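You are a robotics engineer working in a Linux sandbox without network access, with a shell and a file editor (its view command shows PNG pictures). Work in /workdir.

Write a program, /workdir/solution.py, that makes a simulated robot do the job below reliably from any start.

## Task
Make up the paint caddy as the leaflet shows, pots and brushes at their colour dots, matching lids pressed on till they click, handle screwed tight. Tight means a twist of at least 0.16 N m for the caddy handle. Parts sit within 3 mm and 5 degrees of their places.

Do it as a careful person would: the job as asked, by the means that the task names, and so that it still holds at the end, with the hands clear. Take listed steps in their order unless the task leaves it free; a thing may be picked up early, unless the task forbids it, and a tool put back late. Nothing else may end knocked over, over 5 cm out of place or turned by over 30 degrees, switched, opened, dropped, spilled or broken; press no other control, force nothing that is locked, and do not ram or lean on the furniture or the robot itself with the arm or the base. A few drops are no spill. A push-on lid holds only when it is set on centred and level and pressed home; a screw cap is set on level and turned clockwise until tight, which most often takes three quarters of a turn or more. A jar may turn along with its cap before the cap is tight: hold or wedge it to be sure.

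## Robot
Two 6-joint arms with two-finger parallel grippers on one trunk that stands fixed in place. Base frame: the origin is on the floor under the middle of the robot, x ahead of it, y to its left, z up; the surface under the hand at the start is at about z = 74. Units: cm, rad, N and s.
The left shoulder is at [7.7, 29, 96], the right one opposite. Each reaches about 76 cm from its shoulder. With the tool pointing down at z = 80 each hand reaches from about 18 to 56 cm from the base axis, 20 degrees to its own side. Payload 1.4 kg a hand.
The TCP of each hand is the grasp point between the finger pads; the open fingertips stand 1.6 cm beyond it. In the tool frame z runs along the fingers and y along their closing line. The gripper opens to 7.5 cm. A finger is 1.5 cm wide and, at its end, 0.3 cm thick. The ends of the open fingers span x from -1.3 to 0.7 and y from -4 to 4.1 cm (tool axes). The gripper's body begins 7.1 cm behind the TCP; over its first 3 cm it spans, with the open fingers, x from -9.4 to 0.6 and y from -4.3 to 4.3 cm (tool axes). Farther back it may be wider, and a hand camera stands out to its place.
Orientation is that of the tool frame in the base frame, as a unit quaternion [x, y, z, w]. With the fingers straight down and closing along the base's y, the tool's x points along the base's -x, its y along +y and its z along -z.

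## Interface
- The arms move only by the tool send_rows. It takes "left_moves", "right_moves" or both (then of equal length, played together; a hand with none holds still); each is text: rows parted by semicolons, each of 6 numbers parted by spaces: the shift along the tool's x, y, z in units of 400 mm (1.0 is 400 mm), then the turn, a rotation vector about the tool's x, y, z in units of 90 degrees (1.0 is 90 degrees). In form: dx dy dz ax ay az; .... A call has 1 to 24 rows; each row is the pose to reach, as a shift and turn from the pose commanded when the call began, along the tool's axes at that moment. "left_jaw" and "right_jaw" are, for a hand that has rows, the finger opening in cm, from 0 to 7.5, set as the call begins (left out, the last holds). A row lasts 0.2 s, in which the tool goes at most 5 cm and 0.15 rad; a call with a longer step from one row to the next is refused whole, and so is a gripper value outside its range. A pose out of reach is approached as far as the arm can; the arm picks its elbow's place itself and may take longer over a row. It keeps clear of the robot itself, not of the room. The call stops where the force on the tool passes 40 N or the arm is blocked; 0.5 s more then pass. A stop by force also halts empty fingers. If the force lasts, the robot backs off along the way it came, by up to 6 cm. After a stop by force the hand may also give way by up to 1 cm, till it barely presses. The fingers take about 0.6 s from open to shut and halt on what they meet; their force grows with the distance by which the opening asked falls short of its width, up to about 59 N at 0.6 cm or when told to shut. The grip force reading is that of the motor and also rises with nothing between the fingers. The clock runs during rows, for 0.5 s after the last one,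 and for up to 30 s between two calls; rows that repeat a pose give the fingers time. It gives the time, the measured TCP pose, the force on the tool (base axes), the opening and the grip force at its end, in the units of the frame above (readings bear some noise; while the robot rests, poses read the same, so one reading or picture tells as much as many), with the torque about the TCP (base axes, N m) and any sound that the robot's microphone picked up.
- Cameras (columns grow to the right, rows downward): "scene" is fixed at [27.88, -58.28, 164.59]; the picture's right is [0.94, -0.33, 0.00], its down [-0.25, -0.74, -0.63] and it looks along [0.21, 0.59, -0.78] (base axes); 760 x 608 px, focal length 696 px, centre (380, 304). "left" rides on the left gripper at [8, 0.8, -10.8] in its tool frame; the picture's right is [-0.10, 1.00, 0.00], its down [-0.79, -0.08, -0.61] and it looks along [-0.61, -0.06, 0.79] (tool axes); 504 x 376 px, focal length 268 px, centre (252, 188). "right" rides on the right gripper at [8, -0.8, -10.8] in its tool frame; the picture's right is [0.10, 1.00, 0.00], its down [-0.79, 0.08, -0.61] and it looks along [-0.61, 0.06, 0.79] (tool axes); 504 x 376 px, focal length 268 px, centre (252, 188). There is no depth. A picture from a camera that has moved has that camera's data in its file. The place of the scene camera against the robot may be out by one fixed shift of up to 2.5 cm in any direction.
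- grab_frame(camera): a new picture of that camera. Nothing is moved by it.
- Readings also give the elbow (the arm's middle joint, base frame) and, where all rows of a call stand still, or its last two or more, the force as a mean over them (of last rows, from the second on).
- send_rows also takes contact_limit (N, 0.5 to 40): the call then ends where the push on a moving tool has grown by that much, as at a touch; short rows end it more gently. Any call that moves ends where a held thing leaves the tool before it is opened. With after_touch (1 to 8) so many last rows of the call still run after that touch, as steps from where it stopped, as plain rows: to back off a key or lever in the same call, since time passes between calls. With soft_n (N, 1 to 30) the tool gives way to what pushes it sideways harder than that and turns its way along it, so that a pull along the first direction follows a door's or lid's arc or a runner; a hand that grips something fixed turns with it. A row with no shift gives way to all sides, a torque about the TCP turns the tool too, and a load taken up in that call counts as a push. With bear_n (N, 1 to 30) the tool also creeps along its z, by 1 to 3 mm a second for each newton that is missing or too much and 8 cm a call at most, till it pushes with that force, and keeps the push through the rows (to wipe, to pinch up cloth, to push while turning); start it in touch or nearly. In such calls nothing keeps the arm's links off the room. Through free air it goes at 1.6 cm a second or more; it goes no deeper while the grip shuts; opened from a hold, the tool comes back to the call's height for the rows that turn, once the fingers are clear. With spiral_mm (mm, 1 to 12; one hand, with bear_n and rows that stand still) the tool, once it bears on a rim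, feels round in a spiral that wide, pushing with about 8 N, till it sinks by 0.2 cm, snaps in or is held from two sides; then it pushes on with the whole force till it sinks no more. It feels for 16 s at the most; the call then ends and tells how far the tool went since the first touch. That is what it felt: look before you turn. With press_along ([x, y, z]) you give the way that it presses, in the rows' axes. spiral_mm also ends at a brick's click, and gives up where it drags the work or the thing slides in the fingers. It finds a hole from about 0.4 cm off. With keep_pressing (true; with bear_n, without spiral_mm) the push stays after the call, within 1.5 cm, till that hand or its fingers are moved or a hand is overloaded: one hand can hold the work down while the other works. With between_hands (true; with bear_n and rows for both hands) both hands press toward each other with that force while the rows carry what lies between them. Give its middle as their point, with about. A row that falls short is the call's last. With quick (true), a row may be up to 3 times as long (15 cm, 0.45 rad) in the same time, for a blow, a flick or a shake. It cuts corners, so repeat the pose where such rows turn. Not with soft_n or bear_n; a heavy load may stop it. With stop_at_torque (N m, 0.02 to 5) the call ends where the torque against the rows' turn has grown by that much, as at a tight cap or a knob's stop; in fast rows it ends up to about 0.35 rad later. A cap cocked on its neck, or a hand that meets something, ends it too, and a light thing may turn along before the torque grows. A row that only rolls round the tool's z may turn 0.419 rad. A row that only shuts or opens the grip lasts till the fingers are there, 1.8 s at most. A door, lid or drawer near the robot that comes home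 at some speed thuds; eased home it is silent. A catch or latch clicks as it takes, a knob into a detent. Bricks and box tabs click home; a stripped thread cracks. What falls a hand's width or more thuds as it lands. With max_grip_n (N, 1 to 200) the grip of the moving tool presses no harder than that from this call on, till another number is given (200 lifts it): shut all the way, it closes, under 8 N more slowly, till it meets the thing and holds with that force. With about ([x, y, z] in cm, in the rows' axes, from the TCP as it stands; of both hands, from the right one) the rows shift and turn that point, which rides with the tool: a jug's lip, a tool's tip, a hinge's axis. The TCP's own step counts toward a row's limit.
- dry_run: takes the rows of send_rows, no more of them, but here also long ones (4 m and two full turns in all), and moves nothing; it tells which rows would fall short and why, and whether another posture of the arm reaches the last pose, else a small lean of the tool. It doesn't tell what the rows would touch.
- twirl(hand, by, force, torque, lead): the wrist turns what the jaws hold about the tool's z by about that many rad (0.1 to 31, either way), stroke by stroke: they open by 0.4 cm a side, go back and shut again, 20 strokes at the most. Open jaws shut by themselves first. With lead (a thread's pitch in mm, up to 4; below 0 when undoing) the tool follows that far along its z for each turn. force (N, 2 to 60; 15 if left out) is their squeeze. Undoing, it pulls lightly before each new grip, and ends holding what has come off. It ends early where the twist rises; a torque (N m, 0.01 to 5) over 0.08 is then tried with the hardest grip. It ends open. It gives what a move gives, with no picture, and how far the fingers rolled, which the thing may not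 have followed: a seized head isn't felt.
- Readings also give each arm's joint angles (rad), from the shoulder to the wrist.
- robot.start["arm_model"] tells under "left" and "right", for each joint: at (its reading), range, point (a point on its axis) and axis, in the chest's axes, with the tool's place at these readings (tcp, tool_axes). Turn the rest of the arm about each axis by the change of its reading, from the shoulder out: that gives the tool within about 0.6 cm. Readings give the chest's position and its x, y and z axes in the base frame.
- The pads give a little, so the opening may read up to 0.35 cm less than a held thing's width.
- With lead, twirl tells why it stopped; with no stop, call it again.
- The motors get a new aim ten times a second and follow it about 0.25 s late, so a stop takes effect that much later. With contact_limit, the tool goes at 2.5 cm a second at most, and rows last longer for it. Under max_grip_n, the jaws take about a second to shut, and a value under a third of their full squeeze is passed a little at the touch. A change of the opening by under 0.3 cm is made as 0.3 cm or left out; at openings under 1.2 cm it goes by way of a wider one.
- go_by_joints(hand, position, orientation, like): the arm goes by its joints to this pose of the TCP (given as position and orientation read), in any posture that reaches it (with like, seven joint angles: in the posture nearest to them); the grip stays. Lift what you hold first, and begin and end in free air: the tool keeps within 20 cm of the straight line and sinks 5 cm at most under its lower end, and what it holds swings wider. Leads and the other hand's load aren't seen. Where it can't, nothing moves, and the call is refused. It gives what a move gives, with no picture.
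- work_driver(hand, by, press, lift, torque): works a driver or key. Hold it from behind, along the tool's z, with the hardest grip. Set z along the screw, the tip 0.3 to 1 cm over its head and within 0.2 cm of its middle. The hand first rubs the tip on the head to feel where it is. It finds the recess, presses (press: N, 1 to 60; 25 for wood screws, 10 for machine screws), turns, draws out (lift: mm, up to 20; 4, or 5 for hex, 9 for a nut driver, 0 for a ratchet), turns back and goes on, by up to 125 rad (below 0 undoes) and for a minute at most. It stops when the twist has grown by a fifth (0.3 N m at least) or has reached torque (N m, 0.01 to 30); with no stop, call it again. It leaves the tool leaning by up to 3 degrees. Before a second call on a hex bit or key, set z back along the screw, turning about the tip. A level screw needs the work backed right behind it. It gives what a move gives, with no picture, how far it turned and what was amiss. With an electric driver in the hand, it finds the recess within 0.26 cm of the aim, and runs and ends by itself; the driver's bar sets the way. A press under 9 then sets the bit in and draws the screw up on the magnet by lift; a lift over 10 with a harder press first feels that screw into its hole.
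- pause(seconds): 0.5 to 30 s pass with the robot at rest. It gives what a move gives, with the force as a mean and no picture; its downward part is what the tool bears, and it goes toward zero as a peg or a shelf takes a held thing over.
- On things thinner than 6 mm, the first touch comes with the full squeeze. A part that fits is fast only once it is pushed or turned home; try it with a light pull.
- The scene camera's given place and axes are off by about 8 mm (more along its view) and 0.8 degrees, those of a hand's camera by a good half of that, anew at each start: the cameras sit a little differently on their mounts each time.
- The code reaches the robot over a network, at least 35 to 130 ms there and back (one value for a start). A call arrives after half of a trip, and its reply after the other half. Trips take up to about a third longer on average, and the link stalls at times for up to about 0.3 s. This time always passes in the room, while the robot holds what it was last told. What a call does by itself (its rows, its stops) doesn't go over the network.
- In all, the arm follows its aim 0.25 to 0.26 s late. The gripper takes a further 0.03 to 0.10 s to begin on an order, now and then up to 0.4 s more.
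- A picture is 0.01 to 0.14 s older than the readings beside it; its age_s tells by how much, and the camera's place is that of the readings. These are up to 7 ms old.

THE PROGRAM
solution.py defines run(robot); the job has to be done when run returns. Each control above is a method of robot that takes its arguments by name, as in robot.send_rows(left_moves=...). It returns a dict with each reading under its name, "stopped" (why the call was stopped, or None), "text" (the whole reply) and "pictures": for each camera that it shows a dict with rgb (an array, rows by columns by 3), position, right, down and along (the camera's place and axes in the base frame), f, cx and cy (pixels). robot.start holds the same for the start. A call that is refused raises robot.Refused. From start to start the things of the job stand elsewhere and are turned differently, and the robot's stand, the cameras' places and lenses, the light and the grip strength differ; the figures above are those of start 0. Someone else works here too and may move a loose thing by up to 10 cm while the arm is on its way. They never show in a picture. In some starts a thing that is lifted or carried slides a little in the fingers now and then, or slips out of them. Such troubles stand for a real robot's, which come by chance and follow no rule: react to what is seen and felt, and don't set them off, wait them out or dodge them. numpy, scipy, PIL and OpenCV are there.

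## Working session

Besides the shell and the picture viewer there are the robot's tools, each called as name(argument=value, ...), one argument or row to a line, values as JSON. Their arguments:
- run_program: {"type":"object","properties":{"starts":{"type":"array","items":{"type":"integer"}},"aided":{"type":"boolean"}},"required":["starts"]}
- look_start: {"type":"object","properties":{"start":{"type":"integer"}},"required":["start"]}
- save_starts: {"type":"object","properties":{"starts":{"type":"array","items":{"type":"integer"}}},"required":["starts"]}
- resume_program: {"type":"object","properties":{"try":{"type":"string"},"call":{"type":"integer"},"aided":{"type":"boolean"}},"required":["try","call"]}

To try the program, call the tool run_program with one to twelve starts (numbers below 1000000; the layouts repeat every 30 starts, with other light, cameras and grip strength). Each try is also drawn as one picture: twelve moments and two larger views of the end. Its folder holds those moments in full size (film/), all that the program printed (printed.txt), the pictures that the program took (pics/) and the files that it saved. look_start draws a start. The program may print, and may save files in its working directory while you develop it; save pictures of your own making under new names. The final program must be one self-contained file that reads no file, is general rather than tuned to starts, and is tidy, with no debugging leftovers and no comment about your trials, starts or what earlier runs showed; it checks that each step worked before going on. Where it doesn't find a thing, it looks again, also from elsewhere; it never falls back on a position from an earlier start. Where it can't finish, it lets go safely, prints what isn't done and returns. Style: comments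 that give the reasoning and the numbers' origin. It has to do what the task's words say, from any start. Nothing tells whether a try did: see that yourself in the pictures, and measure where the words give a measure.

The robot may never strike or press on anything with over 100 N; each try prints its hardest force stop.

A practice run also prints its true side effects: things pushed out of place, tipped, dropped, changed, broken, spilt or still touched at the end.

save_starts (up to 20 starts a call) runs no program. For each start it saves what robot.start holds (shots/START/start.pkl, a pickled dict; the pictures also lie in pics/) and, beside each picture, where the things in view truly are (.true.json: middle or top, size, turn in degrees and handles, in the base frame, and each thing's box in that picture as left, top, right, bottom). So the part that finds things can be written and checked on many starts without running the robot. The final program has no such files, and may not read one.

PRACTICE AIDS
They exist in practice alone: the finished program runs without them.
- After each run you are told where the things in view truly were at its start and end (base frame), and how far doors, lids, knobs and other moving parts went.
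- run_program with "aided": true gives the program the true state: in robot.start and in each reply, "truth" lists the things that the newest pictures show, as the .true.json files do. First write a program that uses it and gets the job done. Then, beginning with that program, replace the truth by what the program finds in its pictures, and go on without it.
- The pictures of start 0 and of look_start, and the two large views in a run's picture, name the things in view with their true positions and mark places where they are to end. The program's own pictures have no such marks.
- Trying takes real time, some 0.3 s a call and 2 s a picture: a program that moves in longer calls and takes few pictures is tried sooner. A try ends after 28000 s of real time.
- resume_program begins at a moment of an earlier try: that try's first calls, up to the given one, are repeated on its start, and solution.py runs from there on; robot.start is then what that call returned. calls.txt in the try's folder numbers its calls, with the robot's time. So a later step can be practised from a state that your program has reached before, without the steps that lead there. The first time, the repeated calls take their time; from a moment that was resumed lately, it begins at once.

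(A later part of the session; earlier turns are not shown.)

```bash
cd /workdir/dev; cat src/70_bench.py; cat src/50_plan.py
```

```text
# ---------------------------------------------------------------- the work place

class Bench:
    """What is known of the work place, and the arms' ways through it."""

    def __init__(self, robot):
        self.robot = robot
        self.arms = {side: Arm(robot, side) for side in ('left', 'right')}
        self.arms['left'].other, self.arms['right'].other = self.arms['right'], self.arms['left']
        self.things = {(kind, colour): Thing(kind, colour) for kind, colour in KIT}
        self.caddy = self.finder = None
        self.rack = []
        self.surveyed = False
        self.doubts = 0  # how many pictures have lately not shown the caddy where it should be

    # -- what is in the way

    def fixtures(self):
        found = []
        if self.caddy:
            caddy, (p, R) = self.caddy, self.caddy.mat
            found.append(Box(caddy.p, caddy.R, (*DECK_BOX[0], -4), (*DECK_BOX[1], 0), ground=True))
            found.append(Box(p, R, (*MAT_BOX[0], -6), (*MAT_BOX[1], MAT - DECK), ground=True))
            found.append(Box(p, R, (22, -50, -4), (40, 50, 40)))  # the leaflet's stand behind the mat
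            found += [Ball(caddy.at(STUD, DECK + 0.8), 0.5), Ball(p + R @ np.r_[PEG, MAT + 0.9 - DECK], 0.45)]
        if not self.surveyed:  # anything as tall as a brush may stand anywhere
            found.append(Box(np.zeros(3), np.eye(3), (18, -80, 60), (90, 80, MAT + 17)))
        return found + self.rack

    def standing(self, but=()):
        """The things that have been seen and are in no hand."""
        return [thing for thing in self.things.values() if thing.p is not None and thing.held is None and thing not in but]

    def known(self, but=()):
        return [thing for thing in self.standing(but) if not thing.lost]

    def loads(self):
        for arm in self.arms.values():
            if arm.load:
                arm.load.p, arm.load.R = arm.load_pose()
        return [arm.load for arm in self.arms.values() if arm.load]

    def other_arm(self, arm):
        other = arm.other
        p, R = other.pose()
        hand = [Ball(p + R @ b[:3], b[3]) for b in np.array([(-1, 0, -1, 4.5), (-4, 0, -8, 8), (-4, 0, -15, 5), (8, 0, -12, 3)])]
        return hand + [Ball(middle, radius + 1) for middle, radius in zip(arm_middles(*other.chain(other.q)[:2]), ARM_RADII)]

    def obstacles(self, arm):
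        return self.other_arm(arm) + self.fixtures() + self.standing() + [load for load in self.loads() if load is not arm.load]

    def travel(self, arm, goal, jaw=None):
        arm.move(route(arm, goal, self.obstacles(arm), max(jaw or 0, arm.gap)), jaw=jaw)

    def park(self, arm):
        """Draws the arm back to its own side, clear of the other's work and of the table."""
        side = np.sign(arm.kin.base[1])
        goal = arm.kin.solve(arm.kin.base + [24, 16 * side, 5], aim(35 * side, 5))
        self.loads()
        if np.abs(goal - arm.q).max() > 0.1:
            self.travel(arm, goal)

    # -- looking

    def viewpoint(self, arm, target, distance, slope, swing=0, roll=0, hiding=(), unlike=()):
        """Readings at which the camera sees `target` in the free half of its picture, from about that distance, that
        many degrees off the vertical and that far round from the line to the shoulder. Nothing `hiding` may stand in
        the way, and the line of sight has to differ by 28 degrees from that of the views `unlike`."""
        radial = deg(np.arctan2(*(target - arm.kin.base)[1::-1]))
        grid = np.array(list(itertools.product(range(-60, 61, 15), range(-30, 41, 6), (-10, 0, 10), (0.85, 1, 1.15, 1.35, 1.6))))
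        sight = unit(arm.mount[1] @ [0, -0.2, 1])  # 11 degrees above the picture's middle, as the fingers fill the bottom
        R = aim(radial + swing + grid[:, 0], slope - deg(np.arccos(sight[2])) + grid[:, 1], roll + grid[:, 2])
        q = arm.readings_for(target - R @ arm.mount[0] - (R @ sight) * distance * grid[:, 3:], R)
        cost = (grid[:, 0] / 30) ** 2 + (grid[:, 1] / 14) ** 2 + (grid[:, 2] / 15) ** 2 + (np.log(grid[:, 3]) / 0.22) ** 2
        rays = target - (R @ sight)[:, None] * np.arange(1.5, 0.8 * distance, 0.7)[:, None]
        room = np.min([o.distance(rays).min(1) for o in hiding] + [np.full(len(q), 1.2)], 0)
        cost, open_view = cost + ((1.2 - room) / 0.5) ** 2, room > 0.4
        for view in unlike:
            open_view &= R @ sight @ unit(target - view.p) < np.cos(rad(28))
        order = [i for i in np.argsort(cost) if open_view[i] and arm.kin.margin(q[i]) >= 0.08]
        obstacles = self.obstacles(arm)
        for i in range(0, min(len(order), 400), 40):
            some = q[order[i:i + 40]]
            clear = clearance(arm, some, hand_balls(arm, 7.5), obstacles) > 2.5
            if clear.any():
                return some[clear][0]
        raise Trouble('no place to look from')

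    def look(self, arm, rough=False):
        """A picture; where it shows the caddy, it also refines the arm's model and tells if the caddy has been shifted."""
        view = arm.look()
        self.loads()
        for hull in hand_hulls(arm.other):
            if ((hull - view.p) @ view.R[:, 2]).min() > 1:
                view.cover(hull)
        view.caddy = self.caddy
        if not self.caddy:
            return view
        free = view.covered([hull for thing in self.known() + self.loads() for hull in thing.hulls()])
        fit = self.caddy.measure(free, False)
        if fit.matched < (0.8 if rough else 0.6) * fit.visible and (rough or fit.visible > 120):
            fit = max(fit, self.caddy.measure(free, True), key=lambda fit: fit.matched)
        if DEBUG > 1 or DEBUG and fit.visible > 60 and fit.matched < .7 * fit.visible: print('  look', arm.side, fit.matched, fit.visible)
        # The arm's model errs by under 0.8 cm; what is farther off is no fault of its.
        if fit.matched > max(50, 0.6 * fit.visible) and (rough or self.caddy.apart(self.caddy.level(free, fit)) < 0.8):
            arm.note(view, fit, self.caddy.p, self.caddy.R)
            arm.locate(view)
            # What the model still misses is the same for the caddy and the hand in this picture, and drops out.
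            free.p, free.R = view.p, view.R
            view.caddy = copy.copy(self.caddy)
            view.caddy.p, view.caddy.R = align([free], self.caddy.outline, self.caddy.p, self.caddy.R,
                                               spread((0.25, 0.25, 0.15), (0.25, 0.25, 0.4)), (5, 3, 2, 2), 7)[:2]
        elif self.surveyed and fit.visible > 85 and not 0.3 < fit.matched / fit.visible < 0.6:
            self.doubts += 1
            if self.doubts == 1:
                raise Trouble('the caddy is not seen where it was')
        return view

    def follow_caddy(self):
        """Looks at the caddy with each hand. If both see it shifted alike, it is taken there with all that is in it."""
        caddy, seen = self.caddy, []
        for arm in self.arms.values():
            self.park(arm.other)
            self.travel(arm, self.viewpoint(arm, caddy.at(DECK_BOX.mean(0)), 40, 35))
            view = arm.look()
            fit = max((caddy.measure(view, rough) for rough in (False, True)), key=lambda fit: fit.matched)
            if DEBUG: print('  caddy', fit.matched, fit.visible, caddy.level(view, fit).p - caddy.p)
            if fit.matched > 110:
                seen.append(caddy.level(view, fit))
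        if len(seen) == 2 and seen[0].apart(seen[1]) < 1 and min(map(caddy.apart, seen)) > 0.5:
            caddy.p, caddy.R = (seen[0].p + seen[1].p) / 2, rot('z', heading_of(seen[0].R + seen[1].R))
            for thing in self.things.values():
                if thing.placed:
                    self.seat(thing)

    def seat(self, thing):
        thing.p, thing.R = self.caddy.at(thing.home, SEAT[thing.kind]), np.eye(3)
        thing.placed, thing.lost, thing.views = True, False, []

    # -- the first look round

    def find_caddy(self):
        """Looks for the caddy from the scene camera and, if an arm is in the way, from the hands."""
        left, right = self.arms.values()
        for arm, y in ((None, 0), (left, 15), (right, -10), (left, 35), (right, -30)):
            if arm:
                self.park(arm.other)
                self.travel(arm, self.viewpoint(arm, np.array([50, y, DECK]), 42, 35))
            view = arm.look() if arm else View(self.robot.grab_frame(camera='scene')['pictures']['scene'])
            score, xy, heading = Caddy.search(view, (50, 0), 45, rad(np.arange(-180, 180, 6)))
            fit = Caddy(xy, heading).measure(view, True)
            if score > 0.4 and fit.matched > max(200, 0.7 * fit.visible):
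                ray = fit.p - view.p
                self.caddy = Caddy((view.p + ray * (DECK - view.p[2]) / ray[2])[:2], heading_of(fit.R))
                return
        raise Trouble('the caddy is not to be seen')

    def calibrate(self, arm):
        """Looks at the caddy in postures that differ in every joint, with the fingers at several openings."""
        self.park(arm.other)
        middle = self.caddy.at(DECK_BOX.mean(0))
        views = []
        for distance, slope, swing, roll, jaw in ((40, 35, 0, 0, 7.5), (36, 30, 40, 15, 3.5), (34, 55, 20, -20, 0.0),
                                                  (36, 35, -40, -10, 5.5), (42, 60, -15, 20, 1.5), (32, 45, 0, 0, 0.0)):
            views += self.peek(arm, middle, distance, slope, swing, jaw, rough=True, roll=roll)
            if len(views) in (1, 4):
                arm.fit_fingers(views)
        arm.fit_fingers(views)
        if len(arm.sightings) < 4:
            raise Trouble('the %s hand does not see the caddy well enough' % arm.side)
        return views

    def peek(self, arm, target, distance, slope, swing, jaw=0, rough=False, **wishes):
        """A list with one picture of `target`, or with none if the hand can't get there."""
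        try:
            goal = self.viewpoint(arm, target, distance, slope, swing, **wishes)
            path = route(arm, goal, self.obstacles(arm), max(jaw, arm.gap))
        except Trouble:
            return []
        arm.move(path, jaw=jaw)
        return [self.look(arm, rough)]

    def scan(self, arm):
        """Pictures of the arm's half of the table, each part of it from two directions at least."""
        self.park(arm.other)
        side, (p, R) = np.sign(arm.kin.base[1]), self.caddy.mat
        return [view for x, y, slope, swing in ((-20, 12, 15, 0), (-22, 34, 15, 0), (-6, 40, 30, -25), (10, 34, 42, 20), (10, 22, 42, -25), (-6, 22, 25, 25))
                for view in self.peek(arm, p + R @ (x, side * y - 4, MAT - DECK), 34, slope, side * swing)]

    def read_dots(self, views):
        """Gives each pot, lid and brush the well or hole whose dot has its colour."""
        for kinds, colours, places, dots in ((('pot', 'lid'), PAINTS, WELLS, WELL_DOTS), (('brush',), BRUSHES, HOLES, HOLE_DOTS)):
            P = np.array([self.caddy.at(dot) for dot in dots])
            tones = np.array([np.where(view.shows(view.project(P))[:, None], self.finder.tones(view).at(view.project(P)), np.nan) for view in views])
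            wanted = np.array([Tones.of(colour) for colour in colours])
            # Least squares: the wood that blurs into the small dots shifts them all alike, and so changes nothing.
            misses = np.sum((wanted[:, None] - np.nanmedian(tones, 0)) ** 2, -1)
            if DEBUG: print('dots', linear_sum_assignment(misses)[1], misses.round(2).tolist() if len(dots) == 3 else '')
            for colour, i in zip(colours, linear_sum_assignment(misses)[1]):
                for kind in kinds:
                    self.things[kind, colour].home = places[i]
        self.things['beaker', 'grey'].home, self.things['handle', 'brown'].home = BEAKER_WELL, STUD

    def find_rack(self):
        """The brushes' rack, a block of 12 by 3 by 3 cm, lies along the row of those that stand in it."""
        feet = np.array([t.p for t in self.known() if t.kind == 'brush' and t.R[2, 2] > 0.9 and not t.placed])
        if len(feet) == 3 or len(feet) == 2 and not self.rack:
            along = max((b - a for a, b in itertools.combinations(feet, 2)), key=norm)
            half = 6 if len(feet) == 3 else 8
            self.rack = [Box(np.r_[feet.mean(0)[:2], MAT], rot('z', np.arctan2(along[1], along[0])), (-half, -1.5, 0), (half, 1.5, 3))]

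    def survey(self):
        if not self.caddy:
            self.find_caddy()
        views = [view for side in ('right', 'left') for step in (self.calibrate, self.scan) for view in step(self.arms[side])]
        for view in views:
            view.arm.locate(view)
        self.finder = Finder(self.caddy, views)
        self.read_dots(views)
        missing = self.finder.assign(views, list(self.things.values()), self.caddy.p, 80, [])
        if missing:
            self.finder.assign(self.scan(self.arms['left']) + self.scan(self.arms['right']), missing, self.caddy.p, 80, self.known())
        self.find_rack()
        self.surveyed = True

    # -- keeping track

    def search(self, thing):
        """Finds a thing that is not where it was: first round that place, then all over the table."""
        if DEBUG: print('search', thing.name)
        thing.fallen = True
        near = self.caddy.p if thing.p is None else np.r_[thing.p[:2], min(thing.p[2], self.caddy.ground(thing.p) + 4)]
        views, arms = [], sorted(self.arms.values(), key=lambda arm: norm(arm.kin.base - near))
        for arm in arms:
            self.park(arm.other)
            for distance, slope, swing in ((32, 30, -25), (32, 45, 25), (40, 15, 0)):
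                views += self.peek(arm, near, distance, slope, swing, 7.5)
                if len(views) > 1 and not self.finder.assign(views, [thing], near, 22, self.known(), 0.55):
                    return self.find_rack()
            views += self.scan(arm)
            if not self.finder.assign(views, [thing], self.caddy.p, 80, self.known(), 0.5 if arm is arms[0] else SURE):
                return self.find_rack()
        thing.missed += 1
        raise Trouble('the %s is not to be seen' % thing.name)

    def strays(self):
        """The things that may stand in the way unseen; one that a search has already missed is let be."""
        return [thing for thing in self.standing() if thing.lost and not thing.missed]

    def review(self, view, target):
        """Marks the things near `target` that should plainly show in this picture and do not."""
        for thing in self.known([target]):
            if not thing.placed and norm(thing.p - target.p) < 16:
                others = self.known([thing])
                for seeing in self.finder.seeing([view], thing.p, others):
                    if seeing.shows(seeing.project(thing.shape.outline(seeing, thing.p, thing.R)[0])).mean() > 0.8:
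                        score = self.finder.follow(view, thing, others)[0]
                        thing.lost = score < 0.3
                        if DEBUG and score < .45: print('  review', thing.name, '%.2f' % score)

    def confirm(self, view, thing):
        """Fits the thing in a close picture. False if it is gone, or lies so differently that the grasp has to be chosen anew."""
        finder, others, before = self.finder, self.known([thing]), (thing.p, thing.R)
        score, p, R = finder.follow(view, thing, others)
        if DEBUG: print('  confirm %.2f' % score, p - thing.p, deg(rotvec(R @ thing.R.T)))
        if score < 0.3:
            thing.lost = True
            finder.assign([view], [thing], thing.p, 13, others, 0.6)
            return False
        # One picture from near by, with the earlier ones from other sides, tells best how it stands.
        views = [view] + (thing.views[:3] if norm(p - thing.p) < 1.3 else [])
        same = finder.refine(views, thing, p, R, others, 0.3)[0] + 0.04
        for rival, q, axes in finder.candidates(views, thing, p, 2, others):
            if rival > same and axes[:, 2] @ R[:, 2] < 0.98:
                if DEBUG: print('  rival %.2f %.2f' % (rival, same), q - p, axes[:, 2])
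                _, p, R = finder.refine([view], thing, q, axes, others, 0.4)
                same = rival
        if thing.fallen:
            R = finder.righted(finder.seeing(views, p, others), thing, p, R)
        axis = R[:, 2] @ before[1]
        thing.p, thing.R, thing.views = p, before[1] @ upright(axis), views  # the grasp's azimuth counts from the old axes
        return norm(p - before[0]) < 0.8 and axis[2] > np.cos(rad(10))


# ---------------------------------------------------------------- keeping clear

class Box:
    def __init__(self, p, R, low, high, ground=False):
        self.p, self.R, self.half = p + R @ (np.add(low, high) / 2), R, np.subtract(high, low) / 2
        self.size, self.ground = norm(self.half), ground

    def distance(self, P):
        d = np.abs((P - self.p) @ self.R) - self.half
        return length(np.maximum(d, 0)) + np.minimum(np.maximum(np.maximum(d[..., 0], d[..., 1]), d[..., 2]), 0)

    def hulls(self):
        return [self.p + (np.array(list(itertools.product((-1, 1), repeat=3))) * self.half) @ self.R.T]


class Ball:
    def __init__(self, p, size):
        self.p, self.size = p, size

    def distance(self, P):
        return length(P - self.p) - self.size


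def hand_balls(arm, gap, load=True):
    """The hand and what it holds as balls (x, y, z, radius) in tool axes."""
    camera = arm.mount[0] - arm.mount[1][:, 2] * 1.3
    balls = [np.c_[finger(side, gap), np.zeros(len(FINGER))] for side in (-1, 1)] + [np.c_[PALM, np.zeros(len(PALM))]]
    balls.append([(-4.4, 0, -11, 3.3), (-4.4, 0, -15, 3.3), (-4.4, 0, -18, 3.5), (*camera, 1.7), (5, 0, -12.4, 1), (2, 0, -12.4, 1)])
    if load and arm.load:
        balls.append(arm.load.balls(*arm.load.held))
    return np.vstack(balls)


def hand_hulls(arm):
    """The fingers, the body and the camera of a hand as convex bodies."""
    p, R = arm.pose()
    body = [(x, y, z) for x in (0.6, -9.4) for y in (-4.3, 4.3) for z in (-4.7, -19)]
    camera = [(x, y, z) for x in (0, 10) for y in (-2.6, 2.6) for z in (-9.5, -14)]
    return [p + np.array(part) @ R.T for part in (finger(-1, arm.gap), finger(1, arm.gap), body, camera)]


ARM_RADII = np.array([3.6, 3.6, 5, 6, 4.5, 4.5, 4.5])
# The robot's own shelf. The robot refuses commands that come within 1.6 cm of it, and a command leads the hand by 1 cm.
SHELF = Box(np.zeros(3), np.eye(3), (-20, -45, 60), (15 + 2.4, 45, 91 + 2.4))


def arm_middles(axes, points):
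    """Middles of balls of ARM_RADII round wrist, elbow and forearm; the wrist's motor stands out 9 cm along its axis."""
    elbow, hinge, wrist, out = points[..., 2, :], points[..., 3, :], points[..., 4, :], -axes[..., 4, :]
    return np.stack([wrist + 3 * out, wrist + 7 * out, hinge] + [elbow + t * (hinge - elbow) for t in (0, 0.25, 0.5, 0.75)], -2)


def clearance(arm, q, balls, obstacles, reaching=0.0):
    """The least distance (cm) of hand and arm from the obstacles, for each row of readings q.

    When `reaching` for something, the fingertips count as that much farther from the ground than they are.
    """
    def middles(axes, points, p, R):
        return np.concatenate([p[..., None, :] + balls[:, :3] @ np.swapaxes(R, -1, -2), arm_middles(axes, points)], -2)
    q = np.nan_to_num(q)
    P, radii = middles(*arm.chain(q)), np.r_[balls[:, 3], ARM_RADII]
    grace = np.r_[reaching * (balls[:, 2] > -2), 0 * ARM_RADII]
    least = np.minimum((P[..., 2] - radii + grace).min(-1) - TABLE, 6)
    least = np.minimum(least, (SHELF.distance(middles(*arm.kin.chain(q))) - radii).min(-1))  # it goes by its readings
    low, high = np.transpose([(P[..., i].min(), P[..., i].max()) for i in range(3)])
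    for obstacle in obstacles:
        if norm(obstacle.p - np.clip(obstacle.p, low, high)) < obstacle.size + 9:
            least = np.minimum(least, (obstacle.distance(P) - radii + grace * getattr(obstacle, 'ground', 0)).min(-1))
    return least


def between(a, b, count):
    return a[..., None, :] + (b - a)[..., None, :] * (np.arange(1, count + 1) / count)[:, None]


def route(arm, goal, obstacles, gap, wanted=2.0):
    """Readings from the present posture to `goal`: straight in joint space where that is clear, else by two via points."""
    balls = hand_balls(arm, gap)
    start = arm.q
    ends = clearance(arm, np.array([start, goal]), balls, obstacles)

    def shortfall(corners):
        # Near its ends the way can't be clearer than they are; from there the room asked for grows with the distance.
        path = np.concatenate([between(a, b, count) for a, b, count in corners], -2)
        tcp = arm.pose(path)[0]
        asked = wanted
        for end, room in zip((start, goal), ends):
            asked = np.minimum(asked, room - 0.2 + 0.25 * norm(tcp - arm.pose(end)[0], axis=-1))
        return np.maximum(asked - clearance(arm, path, balls, obstacles), 0).max(-1)

    def rows(a, b):
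        return between(a, b, int(max(norm(arm.pose(a)[0] - arm.pose(b)[0]) / 3, np.abs(b - a).max() / 0.11)) + 1)

    if shortfall([(start, goal, 2 * len(rows(start, goal)))]) <= 0:
        return rows(start, goal)
    random = np.random.default_rng(0)
    best = (np.inf,)
    for wide in (0.4, 0.8, 1.3, 2):
        vias = []
        for end, other in ((start, goal), (goal, start)):
            p, R = arm.pose(end + (other - end) * random.uniform(0, 0.4, (40, 1)) * random.integers(0, 2, (40, 1)))
            back = unit(np.r_[(arm.kin.base - arm.pose(end)[0])[:2], 0])
            p = p + wide * (random.uniform(2, 14, (40, 1)) * UP + random.uniform(0, 8, (40, 1)) * back + random.normal(0, 1.5, (40, 3)))
            vias.append(arm.readings_for(p, R))
        a, b = (via[(arm.kin.margin(vias[0]) > 0.03) & (arm.kin.margin(vias[1]) > 0.03)] for via in vias)
        if len(a):
            short = shortfall([(start + 0 * a, a, 6), (a, b, 14), (b, goal + 0 * b, 6)])
            cost = 20 * short + norm(a - start, axis=1) + norm(b - a, axis=1) + norm(goal - b, axis=1)
            i = cost.argmin()
            if cost[i] < best[0]:
                best = cost[i], short[i], a[i], b[i]
            if best[1] <= 0:
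                break
    if len(best) == 1 or best[1] > 0.6 * wanted:
        raise Trouble('no clear way for the %s arm' % arm.side)
    _, _, a, b = best
    return np.vstack([rows(start, a), rows(a, b), rows(b, goal)])
```

```bash
cd /workdir/dev; cat src/80_skills.py
```

```text
# ---------------------------------------------------------------- handling

class Hands(Bench):
    """Picking up, carrying and putting in."""

    def rests(self, thing, away=()):
        """Poses on free, flat ground where the thing can be set down to be taken anew, well clear of the things `away`."""
        caddy, size = self.caddy, thing.size
        P = np.array(list(itertools.product(np.arange(27, 60, 3.0), np.arange(-48, 58, 3.0), [0.0])))
        P[:, 2] = caddy.ground(P)
        others = [o for o in self.fixtures() + self.standing([thing]) if not getattr(o, 'ground', False)]
        room = np.min([o.distance(P + UP) for o in others] + [norm(P - o.p, axis=1) - 12 for o in away]
                      + [-caddy.inside(P, DECK_BOX), np.abs(caddy.inside(P, MAT_BOX)) + 1.5], 0)
        spots = []
        for p in P[np.argsort(-room)][:np.sum(room > size + 2)]:
            if all(norm(p - spot) > 9 for spot in spots):
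                spots.append(p)
        poses = []
        if thing.kind in ('pot', 'lid', 'beaker'):
            poses += [(p + thing.shape.half * UP, np.eye(3)) for p in spots]
        if thing.R[2, 2] < 0.7 or not poses:
            poses += [(p + height * UP, R) for p in spots for height, R in thing.lying(12)]
        return poses

    def pick(self, thing, hop):
        """Takes the thing and lifts it; False if a close look shows that the grasp has to be chosen anew."""
        arm, grip, held = hop.arm, hop.grip, in_hand(hop.grip, np.array(hop.lean))

        def tool():
            R = thing.R @ aim(hop.azimuth, hop.lean)
            return thing.p - R @ held[0], R
        p, R = tool()
        self.travel(arm, arm.path(p + 5 * way_out(R), R), min(grip.width + OPENING + 1, 7.5))
        view = self.look(arm)
        self.review(view, thing)
        if not self.confirm(view, thing) or any(norm(t.p - thing.p) < 16 for t in self.strays()):
            return False
        p, R = tool()
        tips = p + np.vstack([finger(side, grip.width)[:4] for side in (-1, 1)]) @ R.T
        # The thing rests on the ground, so its height in the picture tells how far the arm's model is off here.
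        foot = np.vstack(thing.hulls())
        rise = np.clip(np.min(foot[:, 2] - self.caddy.ground(foot)), -0.6, 0.6) if thing.kind == 'lid' else 0
        height = np.min(tips[:, 2] - self.caddy.ground(tips)) - rise
        p = p + max(0.2 - height, 0) * UP
        for goal in (p + 1.5 * way_out(R), p):
            arm.move(arm.line(goal, R), jaw=grip.width + OPENING)
            if norm(arm.pose()[0] - goal) > 1.3:
                thing.lost = True
                self.withdraw(arm, grip.width + OPENING)
                raise Trouble('the hand met something on its way to the %s' % thing.name)
        arm.trim(np.zeros(3), p, 0.12, 2)
        if height < 0.35:  # a flat thing: the ground sets the height better than the arm can
            arm.press(np.tile(arm.path(p - 0.3 * UP, R), (3, 1)), np.array(grip.pad), -1.0 * UP)
            if arm.reply[arm.side + '_force'][2] > 11:  # fingertips that bear harder than this catch as they shut
                arm.relax()
        at = arm.pose()[0] - p
        arm.grip(0, max_grip_n=grip.force)
        arm.send([arm.command] * 3)
        if DEBUG: print('  at', at, 'gap', arm.gap, arm.reply[arm.side + '_gripper_force'])
        p, R = arm.pose()
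        if not grip.width - 0.5 < arm.gap < grip.width + 0.3:
            gap, thing.lost = arm.gap, True
            self.withdraw(arm, grip.width + OPENING)
            raise Trouble('the fingers shut to %.1f cm, not on the %s' % (gap, thing.name))
        thing.held, arm.load = ((R.T @ (thing.p - p)) * [1, 0, 1], held[1]), thing
        thing.grip, thing.views, thing.fallen, thing.placed = grip, [], False, False
        if not thing.threaded:
            arm.move(arm.line(p + grip.lift * UP, R))
        self.feel(arm, self.look(arm))
        return True

    def holds(self, arm):
        return arm.gap > arm.load.grip.width - 0.55

    def feel(self, arm, view):
        """Measures how the load lies in the fingers, from the hand's own picture."""
        thing = arm.load
        if not self.holds(arm):
            raise Trouble('the %s is no longer in the fingers' % thing.name)
        views, (p, R), pad = [view.seen_from(*view.tool)], thing.held, np.array(thing.grip.pad)

        def fitted(angle, slide):
            swing = rot('y', rad(angle))
            fit = align(views, thing.shape.outline, pad + swing @ (p - pad) + slide, swing @ R, spread((0.3, 0.1, 0.3), 2), (5, 3, 2, 2))
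            # Rims and highlights offer false matches, so a change has to be worth it: 1.2 % more edges for each degree.
            return fit.matched / (fit.visible + 10) - 0.012 * deg(norm(rotvec(fit.R @ R.T))) - 0.06 * norm(fit.p - p), fit
        # It may have slid along the pads, or turned between them.
        slides = np.vstack([0 * UP, ring(0.3, 4) @ rot('x', np.pi / 2).T, -0.7 * R[:, 2], -1.2 * R[:, 2]])
        score, fit = max((fitted(0, slide) for slide in slides), key=lambda option: option[0])
        if score < 0.75:
            score, fit = max([(score, fit)] + [fitted(angle, slide) for angle in (-5, 5, -10, 10, -16, 16, -24, 24) for slide in slides[:5]],
                             key=lambda option: option[0])
        if DEBUG: print('  held', fit.matched, fit.visible, (fit.p - thing.held[0]).round(2), deg(rotvec(fit.R @ thing.held[1].T)).round(1))
        thing.held = fit.p, fit.R

    def facing(self, arm, p, R, tilt=0):
        """The axes R, spun about their z so that the arm can best hold its load there as it now lies in the fingers."""
        thing = arm.load
        cost = postures(arm, thing.grip, p, R, [part[None] for part in thing.held], self.fixtures() + self.standing(), tilt, 0)[0]
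        if not np.isfinite(cost.min()):
            raise Trouble('the %s cannot be put there as it lies in the fingers' % thing.name)
        return R @ rot('z', rad(AZIMUTHS[cost.argmin()]))

    def withdraw(self, arm, jaw):
        arm.relax()
        arm.grip(jaw)
        arm.send([arm.command] * 2)
        arm.back_off(way_out(arm.pose()[1]), 4)

    def let_go(self, arm):
        thing = arm.load
        thing.p, thing.R = arm.load_pose()
        arm.load = thing.held = None
        self.withdraw(arm, thing.grip.width + 1.1)

    def set_down(self, arm, p, R):
        thing, rest = arm.load, (p, R)
        R = self.facing(arm, p, R)
        self.travel(arm, arm.path(*arm.tool_for(p + 3 * UP, R)))
        self.feel(arm, self.look(arm))
        tcp, axes = arm.tool_for(p, R)
        tips = tcp + finger(1, arm.gap)[:4] @ axes.T
        p = p + max(self.caddy.ground(p) - tips[:, 2].min(), 0) * UP  # the fingertips may meet the ground first
        arm.move(arm.line(*arm.tool_for(p + 0.5 * UP, R)))
        arm.press(arm.line(*arm.tool_for(p - 0.1 * UP, R), 0.3), thing.held[0], -1.5 * UP)
        if DEBUG: print('  down', (arm.load_pose()[0] - p).round(2))
        self.let_go(arm)
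        thing.p, thing.R = np.r_[thing.p[:2], rest[0][2]], rest[1]

    # -- into the caddy

    def goal(self, thing):
        """Its pose when the hand lets go of it."""
        return self.caddy.at(thing.home, SEAT[thing.kind] + (0.7 if thing.kind in ('pot', 'beaker') else 0)), self.caddy.R

    def hook(self, arm, level, start, stages):
        """Brings a round thing to a seat that is hardly wider than it. It leans toward the hand, so that its near edge
        dips in first; drawn against the seat's wall, that edge centres it as it is righted.

        Each stage gives steps of (shift ahead, height of that edge over `level`, share of the lean) and the push (N)
        downward and ahead. Returns the height over `level` at which the thing's foot has come to rest.
        """
        thing = arm.load
        radius, half, tilt = thing.shape.radius, thing.shape.half, TILTS[thing.kind]
        R = self.facing(arm, *self.goal(thing), tilt)
        ahead, edge = R[:, 0], np.array([-radius, 0, -half])
        # The edge finds its way from 0.3 cm to either side, so after two misses the next tries go that far aside.
        aside, thing.tries = R[:, 1] * (0, 0, 0.3, -0.3)[thing.tries % 4], thing.tries + 1

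        def tool(caddy, shift, height, lean):
            axes = R @ rot('y', -rad(lean * tilt))
            return arm.tool_for(caddy.at(thing.home, level + height) + aside + (shift - radius) * ahead - axes @ edge, axes)
        self.travel(arm, arm.path(*tool(self.caddy, start[0], 3, 1)))
        view = self.look(arm)
        self.feel(arm, view)
        caddy, point = view.caddy, thing.held[0] + thing.held[1] @ edge
        arm.move(arm.line(*tool(caddy, *start, 1)))
        arm.trim(point, caddy.at(thing.home) + aside + (start[0] - radius) * ahead, 0.1)

        def where():
            p, axes = arm.load_pose()
            at = (p + axes @ edge - caddy.at(thing.home, level)) @ R + [radius, 0, 0]
            return at.round(2), deg(rotvec(R.T @ axes)).round(1)
        if DEBUG: print('  over', *where())
        for steps, down, forth in stages:
            arm.press(np.array([arm.path(*tool(caddy, *step)) for step in steps]), point, forth * ahead - down * UP)
            if DEBUG and thing.kind != 'pot': print('   ', *where())
        if DEBUG: print('  in', *where())
        return arm.load_pose()[0][2] - half - caddy.at(thing.home, level)[2]

    def sink(self, arm):
        """Lowers a pot or the beaker 1.4 cm into its well; from there it slides to the bottom."""
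        stages = ((((0.33, 0.2, 1), (0.33, -0.1, 1), (0.33, -0.3, 1)), 1.5, 0),
                  (((0.23, -0.35, 1), (0.13, -0.4, 1), (0.03, -0.5, 1), (0.03, -0.6, 1)), 2.5, -1.5),
                  (((0.03, -0.7, 0.7), (0.03, -0.8, 0.4), (0, -1, 0), (0, -1.4, 0)), 2.5, -0.5))
        if self.hook(arm, DECK, (0.33, 0.5), stages) > -1:
            raise Trouble('the %s did not go into its well' % arm.load.name)

    def cap(self, arm):
        """Sets the lid over the neck of its pot, centred and level, and presses it, harder each time, till it is heard to snap."""
        lid = arm.load
        stages = ((((-0.3, 0.7, 1), (-0.3, 0.4, 1), (-0.3, 0.2, 1)), 1.5, 0),
                  (((-0.2, 0.1, 1), (-0.1, 0.05, 1), (0, 0, 1), (0.05, 0, 1)), 2, 1.5),
                  (((0.05, 0, 0.7), (0.05, 0, 0.4), (0, 0, 0), (0, 0, 0)), 2.5, 0.7))
        arm.heard = ''
        # Over the neck it rests 0.1 cm above its seat, on the rim 0.5 cm.
        if self.hook(arm, SEAT['lid'] - lid.shape.half, (-0.3, 1.1), stages) > 0.36:
            raise Trouble('the %s does not go over the neck of its pot' % lid.name)
        p, R = arm.load_pose()
        seated = arm.path(*arm.tool_for(p - 0.3 * UP, upright(R[:, 2]).T @ R))
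        for force in (13, 19):
            ramp = np.r_[np.linspace(3, force, 6)[1:], force, force, force, np.linspace(force, 3, 4)[1:]]
            try:
                arm.press(np.tile(seated, (len(ramp), 1)), lid.held[0], -ramp[:, None] * UP)
            finally:
                lid.fast = 'snap' in arm.heard or 'click' in arm.heard
            if DEBUG: print('  pressed', force, arm.load_pose()[0] - p, arm.load_pose()[1][:, 2], 'snap' in arm.heard)
            if lid.fast:
                return
        raise Trouble('the %s did not click' % lid.name)

    def watch(self, arm):
        """Has the other hand measure the load against the caddy, from two sides if it can. The load's place in the fingers
        is set to suit, which takes up the errors of the holding arm's model."""
        thing, other = arm.load, arm.other
        p, R = arm.load_pose()
        foot = p - R[:, 2] * thing.shape.half
        views = []
        for slope, swing in ((52, -35), (52, 35), (35, 0), (65, 70), (65, -70)):
            if len(views) < 2:
                views += self.peek(other, foot, 24, slope, swing, 7.5, hiding=self.known() + self.other_arm(other), unlike=views)
        views = [self.caddy.steadied(view) for view in self.finder.seeing(views, foot, self.known())]
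        p, R = arm.load_pose()

        def fitted(shift):
            fit = align(views, thing.shape.outline, p + shift, R, spread(0.5, 3), (7, 5, 3, 2, 2))
            # Edges alone may belong to its neighbour; the colour between them tells.
            return fit, self.finder.rating(views, thing, fit.p, fit.R)
        shifts = np.vstack([0 * UP, ring(0.5, 4), ring(1.1, 8), 0.6 * UP, -0.6 * UP, -1.2 * UP])
        fit, rating = max(map(fitted, shifts), key=lambda f: f[0].matched + 100 * f[1] - 10 * norm(f[0].p - p))
        if DEBUG: print('  watched', len(views), fit.matched, fit.visible, '%.2f' % rating, fit.p - p, deg(rotvec(fit.R @ R.T)), [(fit.p - v.p).round(0) for v in views], 'mid', self.caddy.local(fit.p) - np.r_[thing.home, 0]); tell(self, thing)
        if fit.matched < max(40, 0.5 * fit.visible) or rating < 0.12:
            raise Trouble('the %s is not seen where it should be' % thing.name)
        tcp, axes = arm.pose()
        thing.held = axes.T @ (fit.p - tcp), axes.T @ fit.R

    def stick(self, arm, top, least):
        """Brings the foot of a slim thing down on its place, which begins at the height `top`, till it is `least` cm in."""
        thing = arm.load
        half = thing.shape.half
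        R = self.facing(arm, *self.goal(thing))

        def tool(height, shift=0 * UP):
            return arm.tool_for(self.caddy.at(thing.home, top + height + half) + R @ shift, R)

        def foot():
            p, axes = arm.load_pose()
            return (p - half * axes[:, 2] - self.caddy.at(thing.home, top)) @ R
        self.travel(arm, arm.path(*tool(2.5)))
        self.feel(arm, self.look(arm))
        for shift in np.vstack([0 * UP, 0 * UP, ring(0.2, 4)[[0, 2, 1, 3]]]):
            # A miss may have turned it in the fingers, so it is measured anew each time.
            arm.move(arm.line(*tool(1.5)))
            self.watch(arm)
            point = thing.held[0] - half * thing.held[1][:, 2]
            arm.move(arm.line(*tool(0.5, shift)))
            arm.trim(point, self.caddy.at(thing.home) + R @ shift, 0.05)
            if DEBUG: print('  over', foot(), deg(rotvec(R.T @ arm.load_pose()[1])))
            for heights, force in (((0.3, 0.1, -0.1, -0.3), 0.7), ((-0.5, -0.7, -0.9, -0.9), 1.5)):
                arm.press(np.array([arm.path(*tool(height, shift)) for height in heights]), point, -force * UP)
                if DEBUG: print('  in', foot(), np.round(arm.reply[arm.side + '_force']))
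            if foot()[2] < -least and thing.kind == 'handle':  # it sinks just as well beside its stud
                self.watch(arm)
                if DEBUG: print('  foot', foot())
            if foot()[2] < -least and norm(foot()[:2]) < 0.65:
                return tool, point, foot
        raise Trouble('the %s did not go into its place' % thing.name)

    def plant(self, arm):
        """Stands a brush in its hole and takes it down to the bottom."""
        brush = arm.load
        tool, point, foot = self.stick(arm, DECK, 0.5)
        bottom = SEAT['brush'] - brush.shape.half - DECK
        for heights in np.array_split(np.arange(-1, bottom - 0.3, -0.25), 2):
            arm.press(np.array([arm.path(*tool(height)) for height in heights]), point, -2 * UP)
            if DEBUG: print('  in', foot(), np.round(arm.reply[arm.side + '_force']))
        if foot()[2] > bottom + 0.7:
            raise Trouble('the %s sticks in its hole' % brush.name)

    def stroke(self, arm):
        """The readings, 2.5 degrees apart, at which the hand goes round the handle clockwise, and which of them it is at."""
        handle = arm.load
        R = arm.load_pose()[1]
        angles = np.arange(120, -121, -2.5)
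        R = rot('z', heading_of(R) + rad(angles)) @ handle.held[1].T
        q = arm.readings_for(self.caddy.at(STUD, SEAT['handle'] + 0.25) - R @ handle.held[0], R)
        free = (arm.kin.margin(q) > 0.08) & (clearance(arm, q, hand_balls(arm, 4.6, False), self.obstacles(arm)) > 0.8)
        stretches, now = ndimage.label(free | (angles == 0))[0], len(angles) // 2
        stretch = np.flatnonzero((stretches == stretches[now]) & (np.abs(angles) <= 65))
        if DEBUG: print('  range', angles[stretch[[0, -1]]])
        if len(stretch) < 12:
            raise Trouble('there is no room to turn the handle')
        return q[stretch], now - stretch[0]

    def screw(self, arm):
        """Sets the handle on its stud and turns it clockwise, stroke by stroke, till it is tight.

        At a squeeze of 30 N the pads slip on the knob at about 0.45 N m: well over the 0.16 N m asked for, and half of
        what would turn the caddy. So the grip serves as a slipping clutch.
        """
        handle = arm.load
        if handle.threaded:
            self.watch(arm)
        else:
            self.stick(arm, DECK + 1.3, 0.4)
        point = handle.held[0] - handle.shape.half * handle.held[1][:, 2]
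        q, now = self.stroke(arm)
        handle.threaded = True
        turned, twists, friction = 0, [0, 0, 0], None

        def advance(count, push):
            arm.press(q[now + 2:now + 2 * count + 1:2], point, -push * UP)
            if DEBUG and 'heard' in arm.reply['text']: print([l for l in arm.reply['text'].split('\n') if 'heard' in l])
            return min(count, (len(q) - 1 - now) // 2) * 2, arm.reply[arm.side + '_moment'][2]
        arm.grip(0, max_grip_n=30)
        while turned < 3000:  # the thread takes a little over four turns
            if now + 2 < len(q):
                steps, moment = advance(1 if twists[-1] > 0.12 else 5, 3 if turned < 360 else 1)
                now, turned = now + steps, turned + 2.5 * steps
                twists.append(0 if friction is None else moment - friction)
                if np.mean(twists[-4:]) > 0.24 and min(twists[-3:]) > 0.16:
                    if DEBUG: print('  tight', turned, np.array(twists[-12:]), friction)
                    handle.fast = True
                    return
                continue
            if DEBUG: print('  turn', turned, np.array(twists[-4:]))
            arm.relax()
            arm.grip(4.6)
            arm.move(q[:now:3][::-1])
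            if friction is None:  # the joints' friction shows in the moment too, so it is measured in a stroke with open fingers
                now, moments = 0, []
                while now + 2 < len(q):
                    steps, moment = advance(3, 0)
                    now, moments = now + steps, moments + [moment]
                friction = np.median(moments)
                arm.move(q[:now:3][::-1])
            now = 0
            arm.grip(0, max_grip_n=30)
            arm.send([arm.command] * 2)
            if not self.holds(arm):
                raise Trouble('the fingers have slipped off the handle')
        handle.threaded = False
        raise Trouble('the handle does not get tight')
```

```bash
cd /workdir/dev; cat src/55_grasp.py src/45_things.py; cat t77.py
```

```text
# ---------------------------------------------------------------- choosing grasps

# All things are round, so a grasp is just how far the fingers lean from the thing's axis (0: from its top, 90: from
# its side); from which side they come (the azimuth) is free, at picking and again at placing.
LEANS = np.arange(-60, 241, 5)
AZIMUTHS = np.arange(0, 360, 10)
Grip = collections.namedtuple('Grip', 'pad height width force lean lift')
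# The thing's axis passes through the point `pad` (tool axes) at `height` over its middle. Then its width (cm), the
# squeeze (N), the lean that suits it best and how far it is lifted at first (cm).
GRIPS = {
    'pot': Grip((0.1, 0, 0.8), 0.7, 3.6, 35, 20, 5),
    'lid': Grip((0.3, 0, 1.25), 0.03, 4.0, 30, 20, 4),
    'beaker': Grip((0.1, 0, 0.7), 1.9, 5.0, 40, 30, 5),
    'brush': Grip((0.1, 0, 0.7), 0.0, 0.9, 50, 65, 6),
    'handle': Grip((0.1, 0, 0.7), 4.1, 3.1, 45, 40, 4),
}
# Holds nearer the foot, only for bringing a long thing within reach of its proper grip.
SPARE_GRIPS = {'handle': [GRIPS['handle']._replace(height=0.0, width=1.4), GRIPS['handle']._replace(height=-4.2, width=1.8)],
               'brush': [GRIPS['brush']._replace(height=-5.0)]}
OPENING = 1.6  # how much wider than the thing the fingers come down


def in_hand(grip, lean):
    """A thing's middle and axes in tool axes, for any array of leans."""
    R = np.swapaxes(aim(0, lean), -1, -2)
    return grip.pad - grip.height * R[..., 2], R


def fits_hand(thing, grip, lean):
    """Whether the thing stays clear of the palm and, beside that, of the camera."""
    x, _, z, _ = thing.balls(*in_hand(grip, lean)).T
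    return np.all((z > -4.3) | (x > 2) & (z > -7))


def way_out(R):
    """The direction in which the open hand comes and goes: half up, half along the fingers."""
    return unit(UP - R[..., 2])


def postures(arm, grip, p, R, held, obstacles, tilt=0, spare=1):
    """The cost of holding a thing at p and R, for each way `held` in the hand and each azimuth; infinite where it can't be.

    It also has to be possible to come and go, to lift the thing, and to lean it toward the hand by `tilt` degrees.
    Plans keep some room to `spare`, since the thing never lies in the fingers quite as planned.
    With `obstacles` None, only the joints' ranges count.
    """
    spun, back = R @ rot('z', rad(AZIMUTHS)), np.swapaxes(held[1], -1, -2)[:, None]
    axes, tilted = spun @ back, spun @ rot('y', -rad(tilt)) @ back
    tcp = p - apply(axes, held[0][:, None])
    leaning = p + 0.5 * UP - apply(tilted, held[0][:, None])
    # Not from below, and closing about level.
    possible = (axes[..., 2, 2] < 0.25 - 0.15 * spare) & (np.abs(axes[..., 2, 1]) < 0.7 - 0.15 * spare)
    tcp, axes, leaning, tilted = tcp[possible], axes[possible], leaning[possible], tilted[possible]
    q = arm.readings_for(np.stack([tcp, tcp + 2 * way_out(axes), tcp + 5 * way_out(axes), tcp + grip.lift * UP, leaning]),
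                         np.stack([axes] * 4 + [tilted]))
    margin = arm.kin.margin(q).min(0)
    room, good = np.full(len(tcp), 6.0), margin > 0.02 + 0.03 * spare
    if good.any() and obstacles is not None:
        room[good] = clearance(arm, q[:, good], hand_balls(arm, grip.width + OPENING, False), obstacles, 1.1).min(0)
    cost = np.full(possible.shape, np.inf)
    # The arm's model is best near the middle of the wrist's range, and a level closing line slips least.
    cost[possible] = np.where(good & (room > 0.5 * spare - 0.1), 3 * np.maximum(1 - margin / 0.2, 0) ** 2 + 4 * np.maximum(1 - room / 1.4, 0) ** 2
                              + (q[0, :, 4] / 0.9) ** 2 + (q[0, :, 5] / 2) ** 2 + (axes[:, 2, 1] / 0.4) ** 2, np.inf)
    return cost


Hop = collections.namedtuple('Hop', 'arm grip lean azimuth rest cost')  # `rest` is None if the thing goes straight to its place
REGRASP = 3.0  # the cost of setting a thing down on the way
TILTS = {'pot': 10, 'beaker': 10, 'lid': 8}  # degrees by which these lean as they are put in or on


def cheapest(cost, places, aside):
    """The total and the stops of the best way from stop 0 to stop 1 in four hops at most, given the cost of holding the
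    thing at each stop in each manner. A hop keeps its manner. With `aside` the direct hop is ruled out."""
    steps = np.array([(row + cost).min(1) for row in cost]) + REGRASP + 0.02 * norm(places[:, None] - places, axis=-1)
    steps[:, 0] = np.inf
    steps[0, 1] += np.inf if aside else 0
    left, ways = steps[:, 1], [[stop, 1] for stop in range(len(cost))]
    for _ in range(3):
        total = steps + left
        ways = [[stop] + ways[then] if total[stop, then] < left[stop] else ways[stop] for stop, then in enumerate(total.argmin(1))]
        left = np.minimum(left, total.min(1))
    return left[0], ways[0]


def plan(arms, thing, grips, goal, obstacles, rests, failures=0, aside=False):
    """The first hop of the cheapest way to the pose `goal`, or None; rests() gives the poses where it may be set down.

    After failures the costs are shuffled a little, so that another way is tried. With `aside` it must go to a rest first.
    """
    groups = [(arm, grip, [lean for lean in LEANS if fits_hand(thing, grip, lean)]) for grip in grips for arm in arms]
    manners = [(arm, grip, lean) for arm, grip, leans in groups for lean in leans]

    def costs(stop, obstacles, tilt=0):
        return np.concatenate([postures(arm, grip, *stop, in_hand(grip, np.array(leans)), obstacles, tilt) for arm, grip, leans in groups])
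    stops = [(thing.p, thing.R), goal]
    first = costs(stops[0], obstacles)
    first += np.random.default_rng(failures).uniform(0, min(failures, 3), first.shape)
    # The last hop has to be exact, so it takes the proper grip, near its best lean.
    liking = [((lean - grip.lean) / 30) ** 2 if grip is GRIPS[thing.kind] else np.inf for _, grip, lean in manners]
    cost = np.array([first.min(1), costs(goal, obstacles, TILTS.get(thing.kind, 0)).min(1) + liking])
    total, way = cheapest(cost, np.array([thing.p, goal[0]]), aside)
    if total > 2 * REGRASP + 1.5 and np.isfinite(cost.min(1)).all():
        stops += rests()
        # Clearances take long to work out, so that is done only for the rests that lie on the best way so far.
        cost, unchecked = np.vstack([cost] + [costs(stop, None).min(1) for stop in stops[2:]]), set(range(2, len(stops)))
        while True:
            total, way = cheapest(cost, np.array([p for p, _ in stops]), aside)
            if not np.isfinite(total) or not unchecked.intersection(way):
                break
            for stop in unchecked.intersection(way):
                cost[stop] = costs(stops[stop], obstacles).min(1)
            unchecked -= set(way)
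    if not np.isfinite(total):
        return None
    manner = (cost[0] + cost[way[1]]).argmin()
    hop = Hop(*manners[manner], AZIMUTHS[first[manner].argmin()], None if way[1] == 1 else stops[way[1]], total)
    if DEBUG: print(thing.name, 'plan %.1f' % total, hop.arm.side, hop.grip.height, hop.lean, hop.azimuth, len(way) - 1, hop.rest and (hop.rest[0].round(0), hop.rest[1][:, 2]))
    return hop


# ---------------------------------------------------------------- the loose things

SILHOUETTE, RIM, FADED = range(3)


class Shape:
    """A body of revolution: convex parts, each a list of (radius, height over the middle) in cm."""

    def __init__(self, parts, rim=None, plain=None, glossy=False):
        self.parts, self.rim = parts, rim  # `rim` is a circle on top that shows as an edge inside the outline
        self.glossy = glossy
        self.plain = len(parts) if plain is None else plain  # how many parts are round enough to be fitted
        self.clouds = [np.vstack([ring(r, 48) + h * UP for r, h in part]) for part in parts]
        self.radius, self.half = np.vstack(parts).max(0)

    def above(self, height):
        """What shows of it when it stands in a hole up to that height."""
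        radii, heights = np.transpose(self.parts[0])
        first = [(np.interp(height, heights, radii), height)] + [point for point in self.parts[0] if point[1] > height]
        return Shape([first] + self.parts[1:], self.rim, self.plain, self.glossy)

    def edges(self, view, p, R):
        """Points on its edges, their normals in the picture and their sorts: SILHOUETTE, RIM or FADED."""
        polygons, found = [], []
        for cloud in self.clouds:
            P = p + cloud @ R.T
            uv = view.project(P)
            order = cv2.convexHull(uv.astype(np.float32), returnPoints=False)[:, 0]
            side = np.roll(uv[order], -1, 0) - uv[order]
            polygons.append((P[order], uv[order], unit(np.c_[side[:, 1], -side[:, 0]]), np.cumsum(norm(side, axis=1))))
        for i, (P, _, normals, arc) in enumerate(polygons[:self.plain]):
            count = int(np.clip(arc[-1] / 2.5, 20, 100))
            at = (np.arange(count) + 0.5) * arc[-1] / count
            k = np.minimum(np.searchsorted(arc, at), len(P) - 1)
            back = ((arc[k] - at) / (np.diff(arc, prepend=0)[k] + 1e-9))[:, None]
            points = P[k] * back + P[(k + 1) % len(P)] * (1 - back)
            uv, keep = view.project(points), np.ones(count, bool)
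            for _, corners, outward, _ in polygons[:i] + polygons[i + 1:]:
                keep &= (uv @ outward.T - np.sum(corners * outward, 1)).max(1) > 0.3
            # Seen within 33 degrees of its axis, a glossy wall mirrors the ground and fades into it.
            faded = (self.glossy and i == 0 and unit(view.p - p) @ R[:, 2] > 0.84) & ((points - p) @ R[:, 2] < 1)
            found.append((points[keep], normals[k][keep], np.where(faded, FADED, SILHOUETTE)[keep]))
        if self.rim:
            outward = ring(1, 40) @ R.T
            P = p + self.rim[0] * outward + self.rim[1] * R[:, 2]
            toward = unit(view.p - P)
            keep = (np.sum(toward * outward, 1) > 0.25 - 0.3 * self.glossy) & (toward @ R[:, 2] > 0.1)
            found.append((P[keep], view.normals(P, np.cross(R[:, 2], outward))[keep], np.full(keep.sum(), RIM)))
        return [np.concatenate(column) for column in zip(*found)]

    def outline(self, view, p, R):
        P, normals, sorts = self.edges(view, p, R)
        return P[sorts != FADED], normals[sorts != FADED], None


SHAPES = {
    'pot': Shape([[(1.58, -2.1), (1.79, -1.86), (1.79, 1.42)], [(1.61, 1.42), (1.61, 2.1)]], rim=(1.61, 2.1), glossy=True),
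    'lid': Shape([[(1.94, -0.55), (1.96, 0.55)]], rim=(1.96, 0.55)),
    'beaker': Shape([[(2.5, -3.3), (2.5, 3.3)]], rim=(2.38, 3.3)),
    'handle': Shape([[(0.91, -5.35), (0.91, -3.4), (0.66, 0.67)], [(0.66, 0.67), (0.89, 2.88)],
                     [(0.89, 2.88), (1.56, 3.48), (1.56, 4.79), (1.11, 5.35)]]),
    'brush': Shape([[(0.28, -8.4), (0.435, -8.1), (0.435, 1.2), (0.38, 3.6)], [(0.38, 3.6), (0.8, 6.3), (0.8, 8.4)]], plain=1),
}


SEAT = {'pot': 78.4, 'lid': 80.5, 'beaker': 79.6, 'brush': 84.0, 'handle': 83.75}  # heights of their middles when in place
SUNK = {'pot': SHAPES['pot'].above(0), 'beaker': SHAPES['beaker'].above(-1.2), 'brush': SHAPES['brush'].above(-5.4)}


def upright(axis):
    """Axes whose z lies along `axis`, by the shortest turn from upright."""
    side = np.cross(UP, axis) + [1e-7, 0, 0]  # for upside down, any side will do
    return turn(unit(side) * np.arctan2(norm(side), axis[2]))


class Thing:
    """A loose thing; p (its middle) and R (z along its axis, to its top) are None until it has been seen."""

    def __init__(self, kind, colour):
        self.kind, self.colour, self.shape = kind, colour, SHAPES[kind]
        self.name = '%s %s' % (colour, kind)
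        self.size = np.hypot(self.shape.radius, self.shape.half)
        self.p = self.R = None
        self.grip = self.held = None  # in a hand: how it was taken, and its middle and axes in tool axes
        self.lost = True  # p, if any, is only where it was last
        self.views = []  # the pictures that show it at p
        self.fallen = False  # it has been lost since it was last taken, so it may lie any way up and on anything
        self.missed = 0  # how many searches in a row have not found it
        self.home, self.placed = None, False  # its place on the caddy's top, and whether it is there
        self.tries = 0  # how often it has been brought to its seat
        self.threaded = False  # the handle, from its first turn on the stud: it must not be lifted
        self.fast = False  # a lid that has clicked, or the handle once it is tight

    def lying(self, count):
        """The height of its middle and its axes when it lies on its side, for so many directions."""
        rise = 0.065 if self.kind == 'handle' else 0  # it lies on its knob and its foot
        height = {'handle': 1.27, 'brush': 0.45}.get(self.kind, self.shape.radius)
        return [(height, upright(unit(axis + rise * UP))) for axis in ring(1, count)]

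    def distance(self, P):
        along = (P - self.p) @ self.R[:, 2]
        across = np.sqrt(np.maximum(length(P - self.p) ** 2 - along ** 2, 0))
        least = np.inf
        for part in self.shape.parts[-2:] if self.kind == 'pot' else self.shape.parts:
            (_, low), (radius, high) = np.min(part, 0), np.max(part, 0)
            a, b = across - radius, np.abs(along - (low + high) / 2) - (high - low) / 2
            least = np.minimum(least, np.hypot(np.maximum(a, 0), np.maximum(b, 0)) + np.minimum(np.maximum(a, b), 0))
        return least

    def hulls(self):
        return [self.p + cloud[::3] @ self.R.T for cloud in self.shape.clouds]

    def balls(self, p, R):
        """Points on its surface as balls without radius, for a middle at p and axes R."""
        heights = np.linspace(-self.shape.half, self.shape.half, int(self.shape.half) + 2)
        radii = np.interp(heights, *np.vstack(self.shape.parts).T[::-1])
        P = np.vstack([ring(r, 8 if r > 1 else 4) + h * UP for r, h in zip(radii, heights)])
        return np.c_[p + P @ R.T, np.zeros(len(P))]
from env import *
import re
for d in sorted(glob.glob('/workdir/runs/'+sys.argv[1])):
    L,b,V=kept(d); txt=open(d+'/out.txt').read(); seen=set()
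    for m in re.finditer(r'search (\w+) (\w+)\n\s*\[v(\d+)',txt):
        key=(m[2],m[1]); i=int(m[3])
        if key in seen or len(sys.argv)>2 and key[0] not in sys.argv[2]: continue
        seen.add(key)
        v=V[i]; known=[]
        for k,(p,R,lost,pl) in v.things.items():
            th=b.things[k]; th.p,th.R=p,R
            if p is not None and not lost and k!=key: known.append(th)
        th=b.things[key]; th.fallen=True; near=np.r_[th.p[:2],min(th.p[2],b.caddy.ground(th.p)+4)]
        tr=truthat(L,b,V[i+1].call).get(key)
        for n,c,r,s in ((2,near,22,.55),(3,near,22,.55),(9,b.caddy.p,80,.5),(18,b.caddy.p,80,.35)):
            vs=[w for w in V[i:i+n] if w.things[key][2]]
            t0=time.time(); miss=b.finder.assign(vs,[th],c,r,known,s); dt=time.time()-t0
            if not miss: break
        print(d[-3:],key,i,len(vs),'MISS' if miss else ('%.2f'%th.rating if hasattr(th,'rating') else '',b.caddy.local(th.p),'tilt %.0f'%deg(np.arccos(np.clip(th.R[2,2],-1,1)))),'| true',tr and (b.caddy.local(tr['p']),tr['tilt']),'%.0fs'%dt,flush=True)
```

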